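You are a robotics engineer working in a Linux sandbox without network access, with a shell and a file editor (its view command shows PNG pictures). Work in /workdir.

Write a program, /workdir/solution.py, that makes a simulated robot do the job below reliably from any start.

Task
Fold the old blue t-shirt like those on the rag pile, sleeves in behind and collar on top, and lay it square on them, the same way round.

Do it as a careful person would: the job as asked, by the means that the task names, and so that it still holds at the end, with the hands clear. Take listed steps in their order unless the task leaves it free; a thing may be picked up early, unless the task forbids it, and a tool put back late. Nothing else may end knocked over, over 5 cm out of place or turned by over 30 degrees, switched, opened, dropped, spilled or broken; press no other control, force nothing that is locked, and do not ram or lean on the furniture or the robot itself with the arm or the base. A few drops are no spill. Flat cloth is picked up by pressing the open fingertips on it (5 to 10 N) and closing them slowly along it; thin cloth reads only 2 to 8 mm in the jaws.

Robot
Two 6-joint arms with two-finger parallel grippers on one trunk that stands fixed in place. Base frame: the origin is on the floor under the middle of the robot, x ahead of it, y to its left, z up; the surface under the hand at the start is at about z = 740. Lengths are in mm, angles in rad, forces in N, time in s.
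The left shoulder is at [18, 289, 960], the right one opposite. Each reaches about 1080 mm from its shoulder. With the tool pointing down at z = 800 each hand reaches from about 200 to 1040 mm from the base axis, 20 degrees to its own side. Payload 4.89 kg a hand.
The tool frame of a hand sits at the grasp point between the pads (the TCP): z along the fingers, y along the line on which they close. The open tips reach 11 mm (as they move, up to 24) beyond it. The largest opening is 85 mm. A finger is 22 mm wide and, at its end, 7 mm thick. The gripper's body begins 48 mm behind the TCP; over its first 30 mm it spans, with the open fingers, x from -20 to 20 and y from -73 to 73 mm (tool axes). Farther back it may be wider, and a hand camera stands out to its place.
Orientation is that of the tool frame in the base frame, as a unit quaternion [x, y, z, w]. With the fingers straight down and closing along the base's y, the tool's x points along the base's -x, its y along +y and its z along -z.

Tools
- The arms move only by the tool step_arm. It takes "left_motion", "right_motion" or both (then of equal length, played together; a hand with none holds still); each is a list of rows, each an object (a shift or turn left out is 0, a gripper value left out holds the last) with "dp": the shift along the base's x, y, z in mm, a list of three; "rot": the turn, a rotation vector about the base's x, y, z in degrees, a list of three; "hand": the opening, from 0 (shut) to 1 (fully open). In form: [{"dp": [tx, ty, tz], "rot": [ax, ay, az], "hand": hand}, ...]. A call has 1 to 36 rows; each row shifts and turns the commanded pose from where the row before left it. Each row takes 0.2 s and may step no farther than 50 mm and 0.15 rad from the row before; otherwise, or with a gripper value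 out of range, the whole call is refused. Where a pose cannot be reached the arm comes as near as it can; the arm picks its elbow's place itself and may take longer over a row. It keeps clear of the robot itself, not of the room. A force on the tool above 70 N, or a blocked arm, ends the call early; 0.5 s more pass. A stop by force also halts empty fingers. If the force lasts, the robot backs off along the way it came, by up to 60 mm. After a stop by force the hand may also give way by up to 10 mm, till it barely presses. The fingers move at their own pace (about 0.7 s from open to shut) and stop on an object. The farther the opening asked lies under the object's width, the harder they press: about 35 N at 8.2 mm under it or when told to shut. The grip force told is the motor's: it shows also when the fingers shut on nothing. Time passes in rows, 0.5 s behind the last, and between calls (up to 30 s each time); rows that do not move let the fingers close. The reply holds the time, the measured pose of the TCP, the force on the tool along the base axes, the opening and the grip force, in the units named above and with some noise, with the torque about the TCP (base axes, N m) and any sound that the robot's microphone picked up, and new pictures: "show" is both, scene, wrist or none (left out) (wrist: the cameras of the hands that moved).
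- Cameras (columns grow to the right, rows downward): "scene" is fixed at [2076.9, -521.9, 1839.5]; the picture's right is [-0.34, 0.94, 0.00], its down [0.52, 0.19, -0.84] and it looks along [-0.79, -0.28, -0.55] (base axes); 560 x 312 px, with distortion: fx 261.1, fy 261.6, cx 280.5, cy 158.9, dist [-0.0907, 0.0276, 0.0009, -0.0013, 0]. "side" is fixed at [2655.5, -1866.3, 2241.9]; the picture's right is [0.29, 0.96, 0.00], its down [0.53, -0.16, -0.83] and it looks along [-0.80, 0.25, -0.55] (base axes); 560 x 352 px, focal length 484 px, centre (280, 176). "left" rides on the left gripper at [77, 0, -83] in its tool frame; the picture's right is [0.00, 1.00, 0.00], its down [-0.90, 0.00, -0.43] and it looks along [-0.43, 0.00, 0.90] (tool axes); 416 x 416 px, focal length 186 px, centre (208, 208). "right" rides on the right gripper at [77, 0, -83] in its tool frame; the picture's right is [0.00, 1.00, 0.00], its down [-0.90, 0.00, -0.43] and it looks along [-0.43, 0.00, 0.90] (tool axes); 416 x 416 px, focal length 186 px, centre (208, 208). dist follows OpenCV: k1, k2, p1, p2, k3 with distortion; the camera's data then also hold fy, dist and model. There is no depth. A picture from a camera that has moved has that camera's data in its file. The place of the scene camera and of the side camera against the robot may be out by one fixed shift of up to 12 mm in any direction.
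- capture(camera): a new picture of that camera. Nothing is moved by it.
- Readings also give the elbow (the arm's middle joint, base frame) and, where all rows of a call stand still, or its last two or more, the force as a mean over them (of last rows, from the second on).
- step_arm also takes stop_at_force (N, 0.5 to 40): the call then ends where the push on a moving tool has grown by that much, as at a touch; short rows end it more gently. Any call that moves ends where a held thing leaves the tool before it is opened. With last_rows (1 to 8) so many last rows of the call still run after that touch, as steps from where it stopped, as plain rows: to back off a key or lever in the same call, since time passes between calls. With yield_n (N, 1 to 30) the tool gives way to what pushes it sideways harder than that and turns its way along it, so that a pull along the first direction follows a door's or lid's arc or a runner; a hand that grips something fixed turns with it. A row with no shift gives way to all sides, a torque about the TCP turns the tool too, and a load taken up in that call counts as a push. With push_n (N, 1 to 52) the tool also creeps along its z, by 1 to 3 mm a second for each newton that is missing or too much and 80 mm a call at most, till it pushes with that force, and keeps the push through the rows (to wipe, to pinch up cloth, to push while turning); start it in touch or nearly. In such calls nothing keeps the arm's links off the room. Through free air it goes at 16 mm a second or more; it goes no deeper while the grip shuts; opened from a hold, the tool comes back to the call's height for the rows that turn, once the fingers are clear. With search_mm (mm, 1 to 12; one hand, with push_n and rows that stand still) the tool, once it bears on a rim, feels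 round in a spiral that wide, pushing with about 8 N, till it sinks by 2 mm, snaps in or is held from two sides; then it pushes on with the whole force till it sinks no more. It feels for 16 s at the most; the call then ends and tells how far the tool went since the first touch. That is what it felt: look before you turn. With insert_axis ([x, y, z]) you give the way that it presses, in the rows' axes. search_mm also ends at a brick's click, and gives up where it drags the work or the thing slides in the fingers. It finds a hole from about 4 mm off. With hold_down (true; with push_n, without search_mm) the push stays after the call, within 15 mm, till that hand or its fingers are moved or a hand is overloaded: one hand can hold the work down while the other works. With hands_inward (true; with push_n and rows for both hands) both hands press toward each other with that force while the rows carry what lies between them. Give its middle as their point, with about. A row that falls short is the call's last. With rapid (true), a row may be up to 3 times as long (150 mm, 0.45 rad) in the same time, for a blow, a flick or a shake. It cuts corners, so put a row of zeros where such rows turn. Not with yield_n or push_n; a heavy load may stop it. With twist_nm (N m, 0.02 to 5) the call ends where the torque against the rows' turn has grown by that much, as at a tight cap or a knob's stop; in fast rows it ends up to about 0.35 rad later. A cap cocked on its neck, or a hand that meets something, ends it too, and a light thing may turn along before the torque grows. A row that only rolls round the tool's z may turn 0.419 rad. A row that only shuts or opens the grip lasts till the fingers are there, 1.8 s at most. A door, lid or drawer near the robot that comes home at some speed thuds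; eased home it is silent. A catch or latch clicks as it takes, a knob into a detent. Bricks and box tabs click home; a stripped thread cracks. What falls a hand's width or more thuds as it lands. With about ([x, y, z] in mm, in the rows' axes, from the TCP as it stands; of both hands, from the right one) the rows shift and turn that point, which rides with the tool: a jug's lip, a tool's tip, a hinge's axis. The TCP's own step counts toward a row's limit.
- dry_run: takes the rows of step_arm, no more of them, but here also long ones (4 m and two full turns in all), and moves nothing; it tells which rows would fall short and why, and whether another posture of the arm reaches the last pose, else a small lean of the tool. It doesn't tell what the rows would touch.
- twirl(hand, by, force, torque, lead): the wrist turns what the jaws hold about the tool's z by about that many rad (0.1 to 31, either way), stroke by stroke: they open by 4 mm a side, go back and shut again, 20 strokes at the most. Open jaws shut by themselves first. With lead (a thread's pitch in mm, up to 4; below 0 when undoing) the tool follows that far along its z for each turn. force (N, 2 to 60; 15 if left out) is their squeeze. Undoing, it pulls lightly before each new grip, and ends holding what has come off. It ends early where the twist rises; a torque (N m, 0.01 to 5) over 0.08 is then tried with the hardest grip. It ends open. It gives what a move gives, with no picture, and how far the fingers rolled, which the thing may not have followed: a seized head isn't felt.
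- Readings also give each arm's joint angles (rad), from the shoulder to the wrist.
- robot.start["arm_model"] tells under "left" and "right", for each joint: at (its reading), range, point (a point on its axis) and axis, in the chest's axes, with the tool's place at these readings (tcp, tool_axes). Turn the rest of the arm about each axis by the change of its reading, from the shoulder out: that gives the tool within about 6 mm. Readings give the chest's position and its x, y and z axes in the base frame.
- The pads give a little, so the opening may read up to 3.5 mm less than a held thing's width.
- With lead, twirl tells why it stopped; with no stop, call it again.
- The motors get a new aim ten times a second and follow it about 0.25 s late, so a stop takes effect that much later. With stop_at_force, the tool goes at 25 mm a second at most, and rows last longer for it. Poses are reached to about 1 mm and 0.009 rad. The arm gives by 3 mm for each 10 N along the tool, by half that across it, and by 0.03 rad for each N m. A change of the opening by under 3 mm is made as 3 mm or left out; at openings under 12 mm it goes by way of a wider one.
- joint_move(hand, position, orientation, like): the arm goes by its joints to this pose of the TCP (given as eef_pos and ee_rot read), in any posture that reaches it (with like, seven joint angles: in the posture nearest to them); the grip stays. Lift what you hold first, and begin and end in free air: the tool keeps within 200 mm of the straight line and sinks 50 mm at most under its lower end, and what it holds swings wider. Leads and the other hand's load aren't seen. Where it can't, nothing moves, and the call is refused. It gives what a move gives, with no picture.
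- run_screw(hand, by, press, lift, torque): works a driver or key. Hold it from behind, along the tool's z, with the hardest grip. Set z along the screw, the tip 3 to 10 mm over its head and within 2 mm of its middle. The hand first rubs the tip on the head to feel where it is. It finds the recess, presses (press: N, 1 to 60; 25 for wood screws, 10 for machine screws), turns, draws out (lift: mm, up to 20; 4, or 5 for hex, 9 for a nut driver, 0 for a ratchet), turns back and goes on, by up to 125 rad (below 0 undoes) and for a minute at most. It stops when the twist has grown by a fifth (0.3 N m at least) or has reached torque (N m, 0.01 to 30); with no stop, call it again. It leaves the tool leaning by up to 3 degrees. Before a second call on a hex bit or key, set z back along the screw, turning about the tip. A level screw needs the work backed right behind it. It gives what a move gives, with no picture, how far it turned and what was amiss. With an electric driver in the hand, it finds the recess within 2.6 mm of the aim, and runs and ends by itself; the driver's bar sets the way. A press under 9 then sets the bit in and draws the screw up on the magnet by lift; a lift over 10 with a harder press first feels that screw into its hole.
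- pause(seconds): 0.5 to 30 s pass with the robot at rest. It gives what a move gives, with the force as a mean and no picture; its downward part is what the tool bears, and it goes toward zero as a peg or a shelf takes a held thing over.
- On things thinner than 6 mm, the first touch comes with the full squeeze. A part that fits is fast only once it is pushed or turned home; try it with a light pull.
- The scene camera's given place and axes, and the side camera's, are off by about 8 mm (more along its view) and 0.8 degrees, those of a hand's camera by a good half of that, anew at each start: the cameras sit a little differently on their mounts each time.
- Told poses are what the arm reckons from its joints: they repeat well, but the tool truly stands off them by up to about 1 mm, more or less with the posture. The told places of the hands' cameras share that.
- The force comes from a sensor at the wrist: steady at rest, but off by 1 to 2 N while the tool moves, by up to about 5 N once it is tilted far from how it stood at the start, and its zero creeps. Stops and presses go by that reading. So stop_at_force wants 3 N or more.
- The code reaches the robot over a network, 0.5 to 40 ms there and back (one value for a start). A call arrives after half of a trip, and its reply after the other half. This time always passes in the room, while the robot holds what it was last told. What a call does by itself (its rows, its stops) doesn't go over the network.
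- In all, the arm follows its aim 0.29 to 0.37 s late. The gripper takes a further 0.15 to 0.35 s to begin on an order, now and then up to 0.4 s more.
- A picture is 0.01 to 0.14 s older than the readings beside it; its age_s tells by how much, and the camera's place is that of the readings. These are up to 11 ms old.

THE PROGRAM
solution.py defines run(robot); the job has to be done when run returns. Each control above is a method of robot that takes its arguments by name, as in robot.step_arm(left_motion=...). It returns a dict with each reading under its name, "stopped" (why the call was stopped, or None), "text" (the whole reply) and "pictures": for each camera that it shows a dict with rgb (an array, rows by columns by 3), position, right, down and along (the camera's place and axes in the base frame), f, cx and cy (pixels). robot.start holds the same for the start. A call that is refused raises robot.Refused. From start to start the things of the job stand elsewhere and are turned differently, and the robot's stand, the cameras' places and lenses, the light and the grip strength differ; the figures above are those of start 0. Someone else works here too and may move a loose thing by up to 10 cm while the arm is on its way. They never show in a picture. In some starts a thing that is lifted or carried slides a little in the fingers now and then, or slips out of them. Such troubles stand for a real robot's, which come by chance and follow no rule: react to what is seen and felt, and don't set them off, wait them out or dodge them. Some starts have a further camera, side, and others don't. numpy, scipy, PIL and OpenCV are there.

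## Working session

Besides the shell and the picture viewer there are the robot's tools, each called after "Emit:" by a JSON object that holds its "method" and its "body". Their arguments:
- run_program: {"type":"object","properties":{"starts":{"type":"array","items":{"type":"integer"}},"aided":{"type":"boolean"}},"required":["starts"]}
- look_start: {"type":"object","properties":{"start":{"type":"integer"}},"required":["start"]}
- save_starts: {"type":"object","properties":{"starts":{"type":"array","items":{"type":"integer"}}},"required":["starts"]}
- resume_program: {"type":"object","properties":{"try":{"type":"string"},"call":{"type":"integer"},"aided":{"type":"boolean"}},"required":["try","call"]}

Start 0 reads:
clock: 0.0
left_eef_pos: [546.8, 122.5, 1084.7]
left_ee_rot: [0.0, 1.0, 0.0, 0.0]
left_force: [0.0, 0.0, 0.0]
left_torque: [0.0, 0.0, 0.0]
left_finger_gap: 85.1
left_grip_force: 0.0
left_joint angles: [0.311, 0.155, 0.0, 1.552, 1.709, 1.571, 0.311]
left_elbow: [121.1, 392.9, 1379.9]
right_eef_pos: [626.6, -337.8, 998.0]
right_ee_rot: [0.0, 1.0, 0.0, 0.0]
right_force: [0.0, 0.0, 0.0]
right_torque: [0.0, 0.0, 0.0]
right_finger_gap: 85.1
right_grip_force: 0.0
right_joint angles: [-0.093, 0.211, 0.0, 1.712, 1.923, 1.571, -0.093]
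right_elbow: [149.0, -421.1, 1376.0]
chest position: [0.1, -0.1, 960.0]
chest axes: [[1.0, 0.0, 0.0], [0.0, 1.0, 0.0], [0.0, 0.0, 1.0]]
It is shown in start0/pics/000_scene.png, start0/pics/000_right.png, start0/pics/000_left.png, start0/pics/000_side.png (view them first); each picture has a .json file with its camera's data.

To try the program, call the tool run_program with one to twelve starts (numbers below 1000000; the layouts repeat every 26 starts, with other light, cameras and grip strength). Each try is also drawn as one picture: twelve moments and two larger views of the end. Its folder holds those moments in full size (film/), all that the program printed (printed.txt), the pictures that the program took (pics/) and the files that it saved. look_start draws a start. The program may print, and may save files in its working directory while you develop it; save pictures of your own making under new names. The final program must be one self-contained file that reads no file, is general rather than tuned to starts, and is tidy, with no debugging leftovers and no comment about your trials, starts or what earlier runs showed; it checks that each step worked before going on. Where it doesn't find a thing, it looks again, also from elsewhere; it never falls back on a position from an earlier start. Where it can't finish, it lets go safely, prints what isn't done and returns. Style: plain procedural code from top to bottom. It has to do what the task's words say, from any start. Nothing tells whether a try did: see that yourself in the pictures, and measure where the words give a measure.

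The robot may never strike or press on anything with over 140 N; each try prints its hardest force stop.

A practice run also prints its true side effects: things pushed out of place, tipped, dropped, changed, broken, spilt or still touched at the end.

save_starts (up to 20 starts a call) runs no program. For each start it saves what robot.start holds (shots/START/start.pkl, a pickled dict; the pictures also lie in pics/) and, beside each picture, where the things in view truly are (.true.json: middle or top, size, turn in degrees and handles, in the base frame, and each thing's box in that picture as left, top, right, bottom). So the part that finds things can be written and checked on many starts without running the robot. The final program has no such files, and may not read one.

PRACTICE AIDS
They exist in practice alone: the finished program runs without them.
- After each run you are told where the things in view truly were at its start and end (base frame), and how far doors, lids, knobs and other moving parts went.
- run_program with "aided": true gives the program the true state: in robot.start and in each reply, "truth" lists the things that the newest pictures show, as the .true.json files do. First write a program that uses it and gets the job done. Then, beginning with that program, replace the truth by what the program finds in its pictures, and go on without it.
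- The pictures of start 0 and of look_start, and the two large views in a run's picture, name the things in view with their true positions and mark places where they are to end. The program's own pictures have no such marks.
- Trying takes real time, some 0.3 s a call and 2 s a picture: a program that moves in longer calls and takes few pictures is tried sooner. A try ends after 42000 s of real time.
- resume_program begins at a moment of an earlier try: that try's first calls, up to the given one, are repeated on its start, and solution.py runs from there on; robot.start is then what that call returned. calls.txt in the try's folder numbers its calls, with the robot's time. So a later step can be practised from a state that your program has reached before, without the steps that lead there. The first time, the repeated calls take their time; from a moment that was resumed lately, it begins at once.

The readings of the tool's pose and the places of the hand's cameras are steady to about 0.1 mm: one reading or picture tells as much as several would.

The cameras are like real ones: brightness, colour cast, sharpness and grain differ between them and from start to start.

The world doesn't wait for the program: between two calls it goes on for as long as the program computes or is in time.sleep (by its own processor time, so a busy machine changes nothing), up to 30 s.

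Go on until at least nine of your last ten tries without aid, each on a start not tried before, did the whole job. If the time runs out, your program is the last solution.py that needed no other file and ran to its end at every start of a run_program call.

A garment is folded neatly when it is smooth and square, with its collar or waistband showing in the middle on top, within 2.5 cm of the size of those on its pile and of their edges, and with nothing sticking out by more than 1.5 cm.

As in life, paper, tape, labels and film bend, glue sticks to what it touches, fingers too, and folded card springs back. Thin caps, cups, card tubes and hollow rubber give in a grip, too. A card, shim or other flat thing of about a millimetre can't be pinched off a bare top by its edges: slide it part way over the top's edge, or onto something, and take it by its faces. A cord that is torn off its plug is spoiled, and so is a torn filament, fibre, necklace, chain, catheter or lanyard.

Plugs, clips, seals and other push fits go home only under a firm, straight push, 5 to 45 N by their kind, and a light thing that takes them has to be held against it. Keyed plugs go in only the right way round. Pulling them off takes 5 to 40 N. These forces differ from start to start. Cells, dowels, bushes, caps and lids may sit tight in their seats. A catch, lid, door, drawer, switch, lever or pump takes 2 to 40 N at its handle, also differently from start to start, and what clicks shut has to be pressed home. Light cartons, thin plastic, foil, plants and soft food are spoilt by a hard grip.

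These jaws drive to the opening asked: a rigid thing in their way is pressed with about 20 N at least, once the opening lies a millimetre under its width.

```bash
cd /workdir; ls -laR . | head -50; cat start0/pics/*.json; nproc; free -g; python3 -c "import cv2, scipy, numpy; print(cv2.__version__, scipy.__version__, numpy.__version__)"
```

```text
.:
total 16
drwxr-xr-x  4 agent agent 4096 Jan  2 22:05 .
drwxr-xr-x 22 root  root  4096 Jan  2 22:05 ..
drwxr-xr-x  2 agent agent 4096 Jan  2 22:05 pics
drwxr-xr-x  3 agent agent 4096 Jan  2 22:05 start0

./pics:
total 8
drwxr-xr-x 2 agent agent 4096 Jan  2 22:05 .
drwxr-xr-x 4 agent agent 4096 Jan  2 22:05 ..

./start0:
total 12
drwxr-xr-x 3 agent agent 4096 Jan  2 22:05 .
drwxr-xr-x 4 agent agent 4096 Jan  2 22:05 ..
drwxr-xr-x 2 agent agent 4096 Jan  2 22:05 pics

./start0/pics:
total 1148
drwxr-xr-x 2 agent agent   4096 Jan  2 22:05 .
drwxr-xr-x 3 agent agent   4096 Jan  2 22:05 ..
-rw-r--r-- 1 agent agent    195 Jan  1  1970 000_left.json
-rw-r--r-- 1 agent agent 222439 Jan  1  1970 000_left.png
-rw-r--r-- 1 agent agent    191 Jan  1  1970 000_right.json
-rw-r--r-- 1 agent agent 235187 Jan  1  1970 000_right.png
-rw-r--r-- 1 agent agent    276 Jan  1  1970 000_scene.json
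-rw-r--r-- 1 agent agent 311735 Jan  1  1970 000_scene.png
-rw-r--r-- 1 agent agent    197 Jan  1  1970 000_side.json
-rw-r--r-- 1 agent agent 369506 Jan  1  1970 000_side.png
{"position": [469.2, 123.6, 1168.8], "right": [-0.0001, 1.0, -0.0007], "down": [0.9023, 0.0004, 0.4313], "along": [0.4313, -0.0006, -0.9023], "f": 185.9, "cx": 208.0, "cy": 208.0, "age_s": 0.079}{"position": [550.2, -338.1, 1080.9], "right": [-0.0003, 1.0, 0.0005], "down": [0.9027, 0.0, 0.4302], "along": [0.4302, 0.0006, -0.9027], "f": 185.9, "cx": 208.0, "cy": 208.0, "age_s": 0.078}{"position": [2076.9, -521.9, 1839.5], "right": [-0.3399, 0.9405, 0.0], "down": [0.5169, 0.1868, -0.8354], "along": [-0.7856, -0.284, -0.5497], "f": 261.1, "cx": 280.5, "cy": 158.9, "fy": 261.6, "dist": [-0.0907, 0.0276, 0.0009, -0.0013, 0], "model": "radial", "age_s": 0.073}{"position": [2655.5, -1866.3, 2241.9], "right": [0.2936, 0.9559, 0.0], "down": [0.5261, -0.1616, -0.835], "along": [-0.7982, 0.2451, -0.5503], "f": 483.6, "cx": 280.0, "cy": 176.0, "age_s": 0.082}2
               total        used        free      shared  buff/cache   available
Mem:               3           0           3           0           0           3
Swap:              0           0           0
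4.12.0 1.16.1 2.3.5
```

View /workdir/start0/pics/000_scene.png

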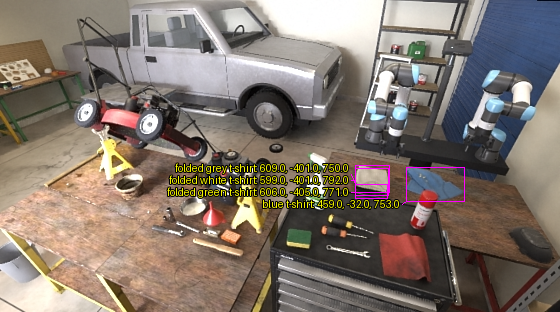

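View /workdir/start0/pics/000_right.png

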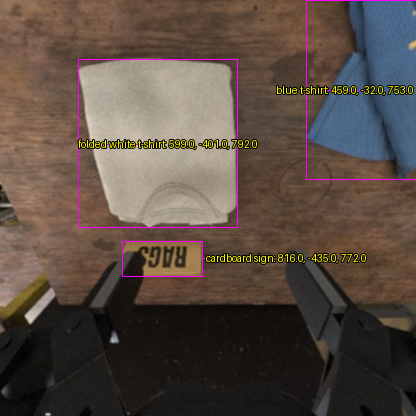

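View /workdir/start0/pics/000_left.png

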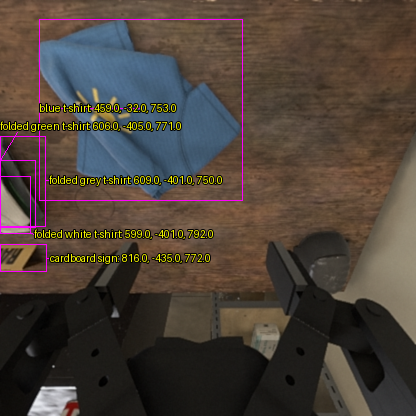

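View /workdir/start0/pics/000_side.png

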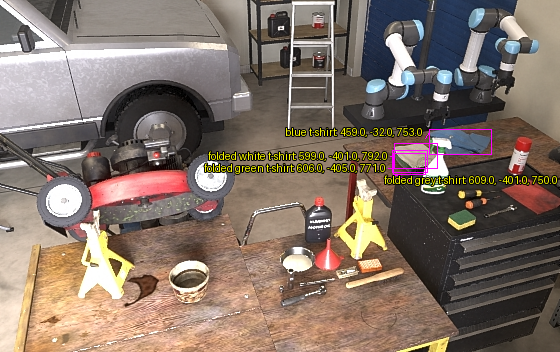

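Emit:
{"method": "save_starts", "body": {"starts": [0,1,2,3,4,5,6,7,8,9,10,11,12]}}

```text
shots/0: start.pkl, pics/000_scene.true.json, pics/000_right.true.json, pics/000_left.true.json, pics/000_side.true.json
shots/1: start.pkl, pics/000_scene.true.json, pics/000_right.true.json, pics/000_left.true.json, pics/000_side.true.json
shots/2: start.pkl, pics/000_scene.true.json, pics/000_right.true.json, pics/000_left.true.json, pics/000_side.true.json
shots/3: start.pkl, pics/000_scene.true.json, pics/000_right.true.json, pics/000_left.true.json, pics/000_side.true.json
shots/4: start.pkl, pics/000_scene.true.json, pics/000_right.true.json, pics/000_left.true.json, pics/000_side.true.json
shots/5: start.pkl, pics/000_scene.true.json, pics/000_right.true.json, pics/000_left.true.json, pics/000_side.true.json
shots/6: start.pkl, pics/000_scene.true.json, pics/000_right.true.json, pics/000_left.true.json, pics/000_side.true.json
shots/7: start.pkl, pics/000_scene.true.json, pics/000_right.true.json, pics/000_left.true.json, pics/000_side.true.json
shots/8: start.pkl, pics/000_scene.true.json, pics/000_right.true.json, pics/000_left.true.json, pics/000_side.true.json
shots/9: start.pkl, pics/000_scene.true.json, pics/000_right.true.json, pics/000_left.true.json, pics/000_side.true.json
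shots/10: start.pkl, pics/000_scene.true.json, pics/000_right.true.json, pics/000_left.true.json, pics/000_side.true.json
shots/11: start.pkl, pics/000_scene.true.json, pics/000_right.true.json, pics/000_left.true.json, pics/000_side.true.json
shots/12: start.pkl, pics/000_scene.true.json, pics/000_right.true.json, pics/000_left.true.json, pics/000_side.true.json
```

```bash
cd /workdir; ls -R shots/0; cat shots/0/pics/*.true.json; echo; python3 -c "
import pickle
s=pickle.load(open('shots/0/start.pkl','rb'))
for k,v in s.items():
    if k=='pictures':
        for c,p in v.items(): print(c,{a:(b.shape if hasattr(b,'shape') else b) for a,b in p.items()})
    else: print(k,v)
"; pip list 2>/dev/null
```

```text
shots/0:
pics
start.pkl

shots/0/pics:
000_left.json
000_left.png
000_left.true.json
000_right.json
000_right.png
000_right.true.json
000_scene.json
000_scene.png
000_scene.true.json
000_side.json
000_side.png
000_side.true.json
{"time_s": 0.0, "things": [{"name": "blue t-shirt", "centre": [459.0, -32.0, 753.0], "corners": [[311.0, -29.0, 744.0], [572.0, -177.0, 742.0], [644.0, 6.0, 754.0], [482.0, 199.0, 743.0]], "top_z": 791.0, "own_corners": [[409.0, 99.0, 742.0], [415.0, -74.0, 741.0], [581.0, -168.0, 741.0], [494.0, 194.0, 742.0]], "lies_open": 0.44, "neck": [606.0, 17.0, 758.0], "box": [39, 19, 242, 200]}, {"name": "folded white t-shirt", "centre": [599.0, -401.0, 792.0], "size": [215.0, 244.0, 21.0], "yaw": -88.0, "tilt": 0, "foot_top_z": [781.0, 802.0], "box": [0, 176, 30, 233]}, {"name": "folded green t-shirt", "centre": [606.0, -405.0, 771.0], "size": [215.0, 244.0, 21.0], "yaw": -87.0, "tilt": 0, "foot_top_z": [759.0, 783.0], "box": [0, 160, 35, 227]}, {"name": "folded grey t-shirt", "centre": [609.0, -401.0, 750.0], "size": [215.0, 244.0, 21.0], "yaw":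 -90.0, "tilt": 0, "foot_top_z": [738.0, 762.0], "box": [0, 136, 45, 226]}, {"name": "cardboard sign", "centre": [816.0, -435.0, 772.0], "size": [160.0, 66.0, 65.0], "yaw": -90.0, "tilt": 0, "foot_top_z": [740.0, 805.0], "box": [0, 244, 46, 271]}]}{"time_s": 0.0, "things": [{"name": "blue t-shirt", "centre": [459.0, -32.0, 753.0], "corners": [[311.0, -29.0, 744.0], [572.0, -177.0, 742.0], [644.0, 6.0, 754.0], [482.0, 199.0, 743.0]], "top_z": 791.0, "own_corners": [[409.0, 99.0, 742.0], [415.0, -74.0, 741.0], [581.0, -168.0, 741.0], [494.0, 194.0, 742.0]], "lies_open": 0.44, "neck": [606.0, 17.0, 758.0], "box": [306, 0, 416, 179]}, {"name": "folded white t-shirt", "centre": [599.0, -401.0, 792.0], "size": [215.0, 244.0, 21.0], "yaw": -88.0, "tilt": 0, "foot_top_z": [781.0, 802.0], "box": [78, 59, 237, 227]}, {"name": "folded green t-shirt", "centre": [606.0, -405.0, 771.0], "size": [215.0, 244.0, 21.0], "yaw": -87.0, "tilt": 0, "foot_top_z": [759.0, 783.0]}, {"name": "folded grey t-shirt", "centre": [609.0, -401.0, 750.0], "size": [215.0, 244.0, 21.0], "yaw": -90.0, "tilt": 0, "foot_top_z": [738.0, 762.0]}, {"name": "cardboard sign", "centre": [816.0, -435.0, 772.0], "size": [160.0, 66.0, 65.0], "yaw": -90.0, "tilt": 0, "foot_top_z": [740.0, 805.0], "box": [122, 241, 202, 276]}]}{"time_s": 0.0, "things": [{"name": "blue t-shirt", "centre": [459.0, -32.0, 753.0], "corners": [[311.0, -29.0, 744.0], [572.0, -177.0, 742.0], [644.0, 6.0, 754.0], [482.0, 199.0, 743.0]], "top_z": 791.0, "own_corners": [[409.0, 99.0, 742.0], [415.0, -74.0, 741.0], [581.0, -168.0, 741.0], [494.0, 194.0, 742.0]], "lies_open": 0.44, "neck": [606.0, 17.0, 758.0], "box": [406, 167, 464, 201]}, {"name": "folded white t-shirt", "centre": [599.0, -401.0, 792.0], "size": [215.0, 244.0, 21.0], "yaw": -88.0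, "tilt": 0, "foot_top_z": [781.0, 802.0], "box": [355, 165, 389, 192]}, {"name": "folded green t-shirt", "centre": [606.0, -405.0, 771.0], "size": [215.0, 244.0, 21.0], "yaw": -87.0, "tilt": 0, "foot_top_z": [759.0, 783.0], "box": [355, 168, 388, 195]}, {"name": "folded grey t-shirt", "centre": [609.0, -401.0, 750.0], "size": [215.0, 244.0, 21.0], "yaw": -90.0, "tilt": 0, "foot_top_z": [738.0, 762.0], "box": [355, 184, 387, 198]}, {"name": "cardboard sign", "centre": [816.0, -435.0, 772.0], "size": [160.0, 66.0, 65.0], "yaw": -90.0, "tilt": 0, "foot_top_z": [740.0, 805.0]}]}{"time_s": 0.0, "things": [{"name": "blue t-shirt", "centre": [459.0, -32.0, 753.0], "corners": [[311.0, -29.0, 744.0], [572.0, -177.0, 742.0], [644.0, 6.0, 754.0], [482.0, 199.0, 743.0]], "top_z": 791.0, "own_corners": [[409.0, 99.0, 742.0], [415.0, -74.0, 741.0], [581.0, -168.0, 741.0], [494.0, 194.0, 742.0]], "lies_open": 0.44, "neck": [606.0, 17.0, 758.0], "box": [429, 129, 491, 154]}, {"name": "folded white t-shirt", "centre": [599.0, -401.0, 792.0], "size": [215.0, 244.0, 21.0], "yaw": -88.0, "tilt": 0, "foot_top_z": [781.0, 802.0], "box": [394, 143, 437, 168]}, {"name": "folded green t-shirt", "centre": [606.0, -405.0, 771.0], "size": [215.0, 244.0, 21.0], "yaw": -87.0, "tilt": 0, "foot_top_z": [759.0, 783.0], "box": [392, 150, 427, 172]}, {"name": "folded grey t-shirt", "centre": [609.0, -401.0, 750.0], "size": [215.0, 244.0, 21.0], "yaw": -90.0, "tilt": 0, "foot_top_z": [738.0, 762.0], "box": [393, 153, 425, 174]}, {"name": "cardboard sign", "centre": [816.0, -435.0, 772.0], "size": [160.0, 66.0, 65.0], "yaw": -90.0, "tilt": 0, "foot_top_z": [740.0, 805.0]}]}
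stopped None
text clock: 0.0
left_eef_pos: [546.8, 122.5, 1084.7]
left_ee_rot: [0.0, 1.0, 0.0, 0.0]
left_force: [0.0, 0.0, 0.0]
left_torque: [0.0, 0.0, 0.0]
left_finger_gap: 85.1
left_grip_force: 0.0
left_joint angles: [0.311, 0.155, 0.0, 1.552, 1.709, 1.571, 0.311]
left_elbow: [121.1, 392.9, 1379.9]
right_eef_pos: [626.6, -337.8, 998.0]
right_ee_rot: [0.0, 1.0, 0.0, 0.0]
right_force: [0.0, 0.0, 0.0]
right_torque: [0.0, 0.0, 0.0]
right_finger_gap: 85.1
right_grip_force: 0.0
right_joint angles: [-0.093, 0.211, 0.0, 1.712, 1.923, 1.571, -0.093]
right_elbow: [149.0, -421.1, 1376.0]
chest position: [0.1, -0.1, 960.0]
chest axes: [[1.0, 0.0, 0.0], [0.0, 1.0, 0.0], [0.0, 0.0, 1.0]]
clock 0.0
left_eef_pos [546.8, 122.5, 1084.7]
left_ee_rot [0.0, 1.0, 0.0, 0.0]
left_force [0.0, 0.0, 0.0]
left_torque [0.0, 0.0, 0.0]
left_finger_gap 85.1
left_grip_force 0.0
left_joint angles [0.311, 0.155, 0.0, 1.552, 1.709, 1.571, 0.311]
left_elbow [121.1, 392.9, 1379.9]
right_eef_pos [626.6, -337.8, 998.0]
right_ee_rot [0.0, 1.0, 0.0, 0.0]
right_force [0.0, 0.0, 0.0]
right_torque [0.0, 0.0, 0.0]
right_finger_gap 85.1
right_grip_force 0.0
right_joint angles [-0.093, 0.211, 0.0, 1.712, 1.923, 1.571, -0.093]
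right_elbow [149.0, -421.1, 1376.0]
chest position [0.1, -0.1, 960.0]
chest axes [[1.0, 0.0, 0.0], [0.0, 1.0, 0.0], [0.0, 0.0, 1.0]]
scene {'position': (3,), 'right': (3,), 'down': (3,), 'along': (3,), 'f': 261.1, 'cx': 280.5, 'cy': 158.9, 'fy': 261.6, 'dist': (5,), 'model': 'radial', 'age_s': 0.073, 'rgb': (312, 560, 3)}
right {'position': (3,), 'right': (3,), 'down': (3,), 'along': (3,), 'f': 185.9, 'cx': 208.0, 'cy': 208.0, 'age_s': 0.078, 'rgb': (416, 416, 3)}
left {'position': (3,), 'right': (3,), 'down': (3,), 'along': (3,), 'f': 185.9, 'cx': 208.0, 'cy': 208.0, 'age_s': 0.079, 'rgb': (416, 416, 3)}
side {'position': (3,), 'right': (3,), 'down': (3,), 'along': (3,), 'f': 483.6, 'cx': 280.0, 'cy': 176.0, 'age_s': 0.082, 'rgb': (352, 560, 3)}
arm_model {'left': {'at': [0.31137, 0.15568, 0.0, 1.5516, 1.70815, 1.57045, 0.31102], 'range': [[-2.96706, 2.96706], [-1.65806, 1.95477], [0.0, 0.0], [0.03491, 2.86234], [-1.15192, 4.76475], [-2.96706, 2.96706], [-3.05433, 3.05433]], 'point': [[60.0, 420.0, 0.0], [17.7, 288.6, 0.0], [17.7, 288.6, 0.0], [120.6, 393.1, 419.9], [490.3, 274.2, 366.5], [451.4, 153.3, 366.5], [546.7, 122.6, 266.6]], 'axis': [[0.0, 0.0, -1.0], [0.3063, 0.9519, 0.0], [0.0, 0.0, 0.0], [0.3063, 0.9519, 0.0], [-0.3063, -0.9519, 0.0], [0.9519, -0.3063, 0.0009], [-0.0007, 0.0006, 1.0]], 'slides': [False, False, False, False, False, False, False], 'tcp': [546.8, 122.5, 124.6], 'tool_axes': [[-1.0, 0.0003, -0.0007], [0.0003, 1.0, -0.0006], [0.0007, -0.0006, -1.0]]}, 'right': {'at': [-0.09233, 0.21101, 0.0, 1.71287, 1.92353, 1.57062, -0.09233], 'range': [[-2.96706, 2.96706], [-1.65806, 1.95477], [0.0, 0.0], [0.03491, 2.86234], [-1.15192, 4.76475], [-2.96706, 2.96706], [-3.05433, 3.05433]], 'point': [[60.0, -420.0, 0.0], [72.7, -282.6, 0.0], [72.7, -282.6, 0.0],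 [149.3, -421.2, 415.6], [515.5, -455.2, 280.0], [527.2, -328.7, 280.0], [626.8, -337.9, 180.0]], 'axis': [[0.0, 0.0, 1.0], [0.0923, 0.9957, 0.0], [0.0, 0.0, 0.0], [0.0923, 0.9957, 0.0], [-0.0923, -0.9957, 0.0], [-0.9957, 0.0923, 0.0003], [-0.0003, 0.0002, -1.0]], 'slides': [False, False, False, False, False, False, False], 'tcp': [626.7, -337.9, 38.0], 'tool_axes': [[-1.0, 0.0001, 0.0003], [0.0001, 1.0, 0.0002], [-0.0003, 0.0002, -1.0]]}}
```

Emit:
{"method": "save_starts", "body": {"starts": [13,14,15,16,17,18,19,20,21,22,23,24,25]}}

```text
shots/13: start.pkl, pics/000_scene.true.json, pics/000_right.true.json, pics/000_left.true.json, pics/000_side.true.json
shots/14: start.pkl, pics/000_scene.true.json, pics/000_right.true.json, pics/000_left.true.json, pics/000_side.true.json
shots/15: start.pkl, pics/000_scene.true.json, pics/000_right.true.json, pics/000_left.true.json, pics/000_side.true.json
shots/16: start.pkl, pics/000_scene.true.json, pics/000_right.true.json, pics/000_left.true.json, pics/000_side.true.json
shots/17: start.pkl, pics/000_scene.true.json, pics/000_right.true.json, pics/000_left.true.json, pics/000_side.true.json
shots/18: start.pkl, pics/000_scene.true.json, pics/000_right.true.json, pics/000_left.true.json, pics/000_side.true.json
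shots/19: start.pkl, pics/000_scene.true.json, pics/000_right.true.json, pics/000_left.true.json, pics/000_side.true.json
shots/20: start.pkl, pics/000_scene.true.json, pics/000_right.true.json, pics/000_left.true.json, pics/000_side.true.json
shots/21: start.pkl, pics/000_scene.true.json, pics/000_right.true.json, pics/000_left.true.json, pics/000_side.true.json
shots/22: start.pkl, pics/000_scene.true.json, pics/000_right.true.json, pics/000_left.true.json, pics/000_side.true.json
shots/23: start.pkl, pics/000_scene.true.json, pics/000_right.true.json, pics/000_left.true.json, pics/000_side.true.json
shots/24: start.pkl, pics/000_scene.true.json, pics/000_right.true.json, pics/000_left.true.json, pics/000_side.true.json
shots/25: start.pkl, pics/000_scene.true.json, pics/000_right.true.json, pics/000_left.true.json, pics/000_side.true.json
```

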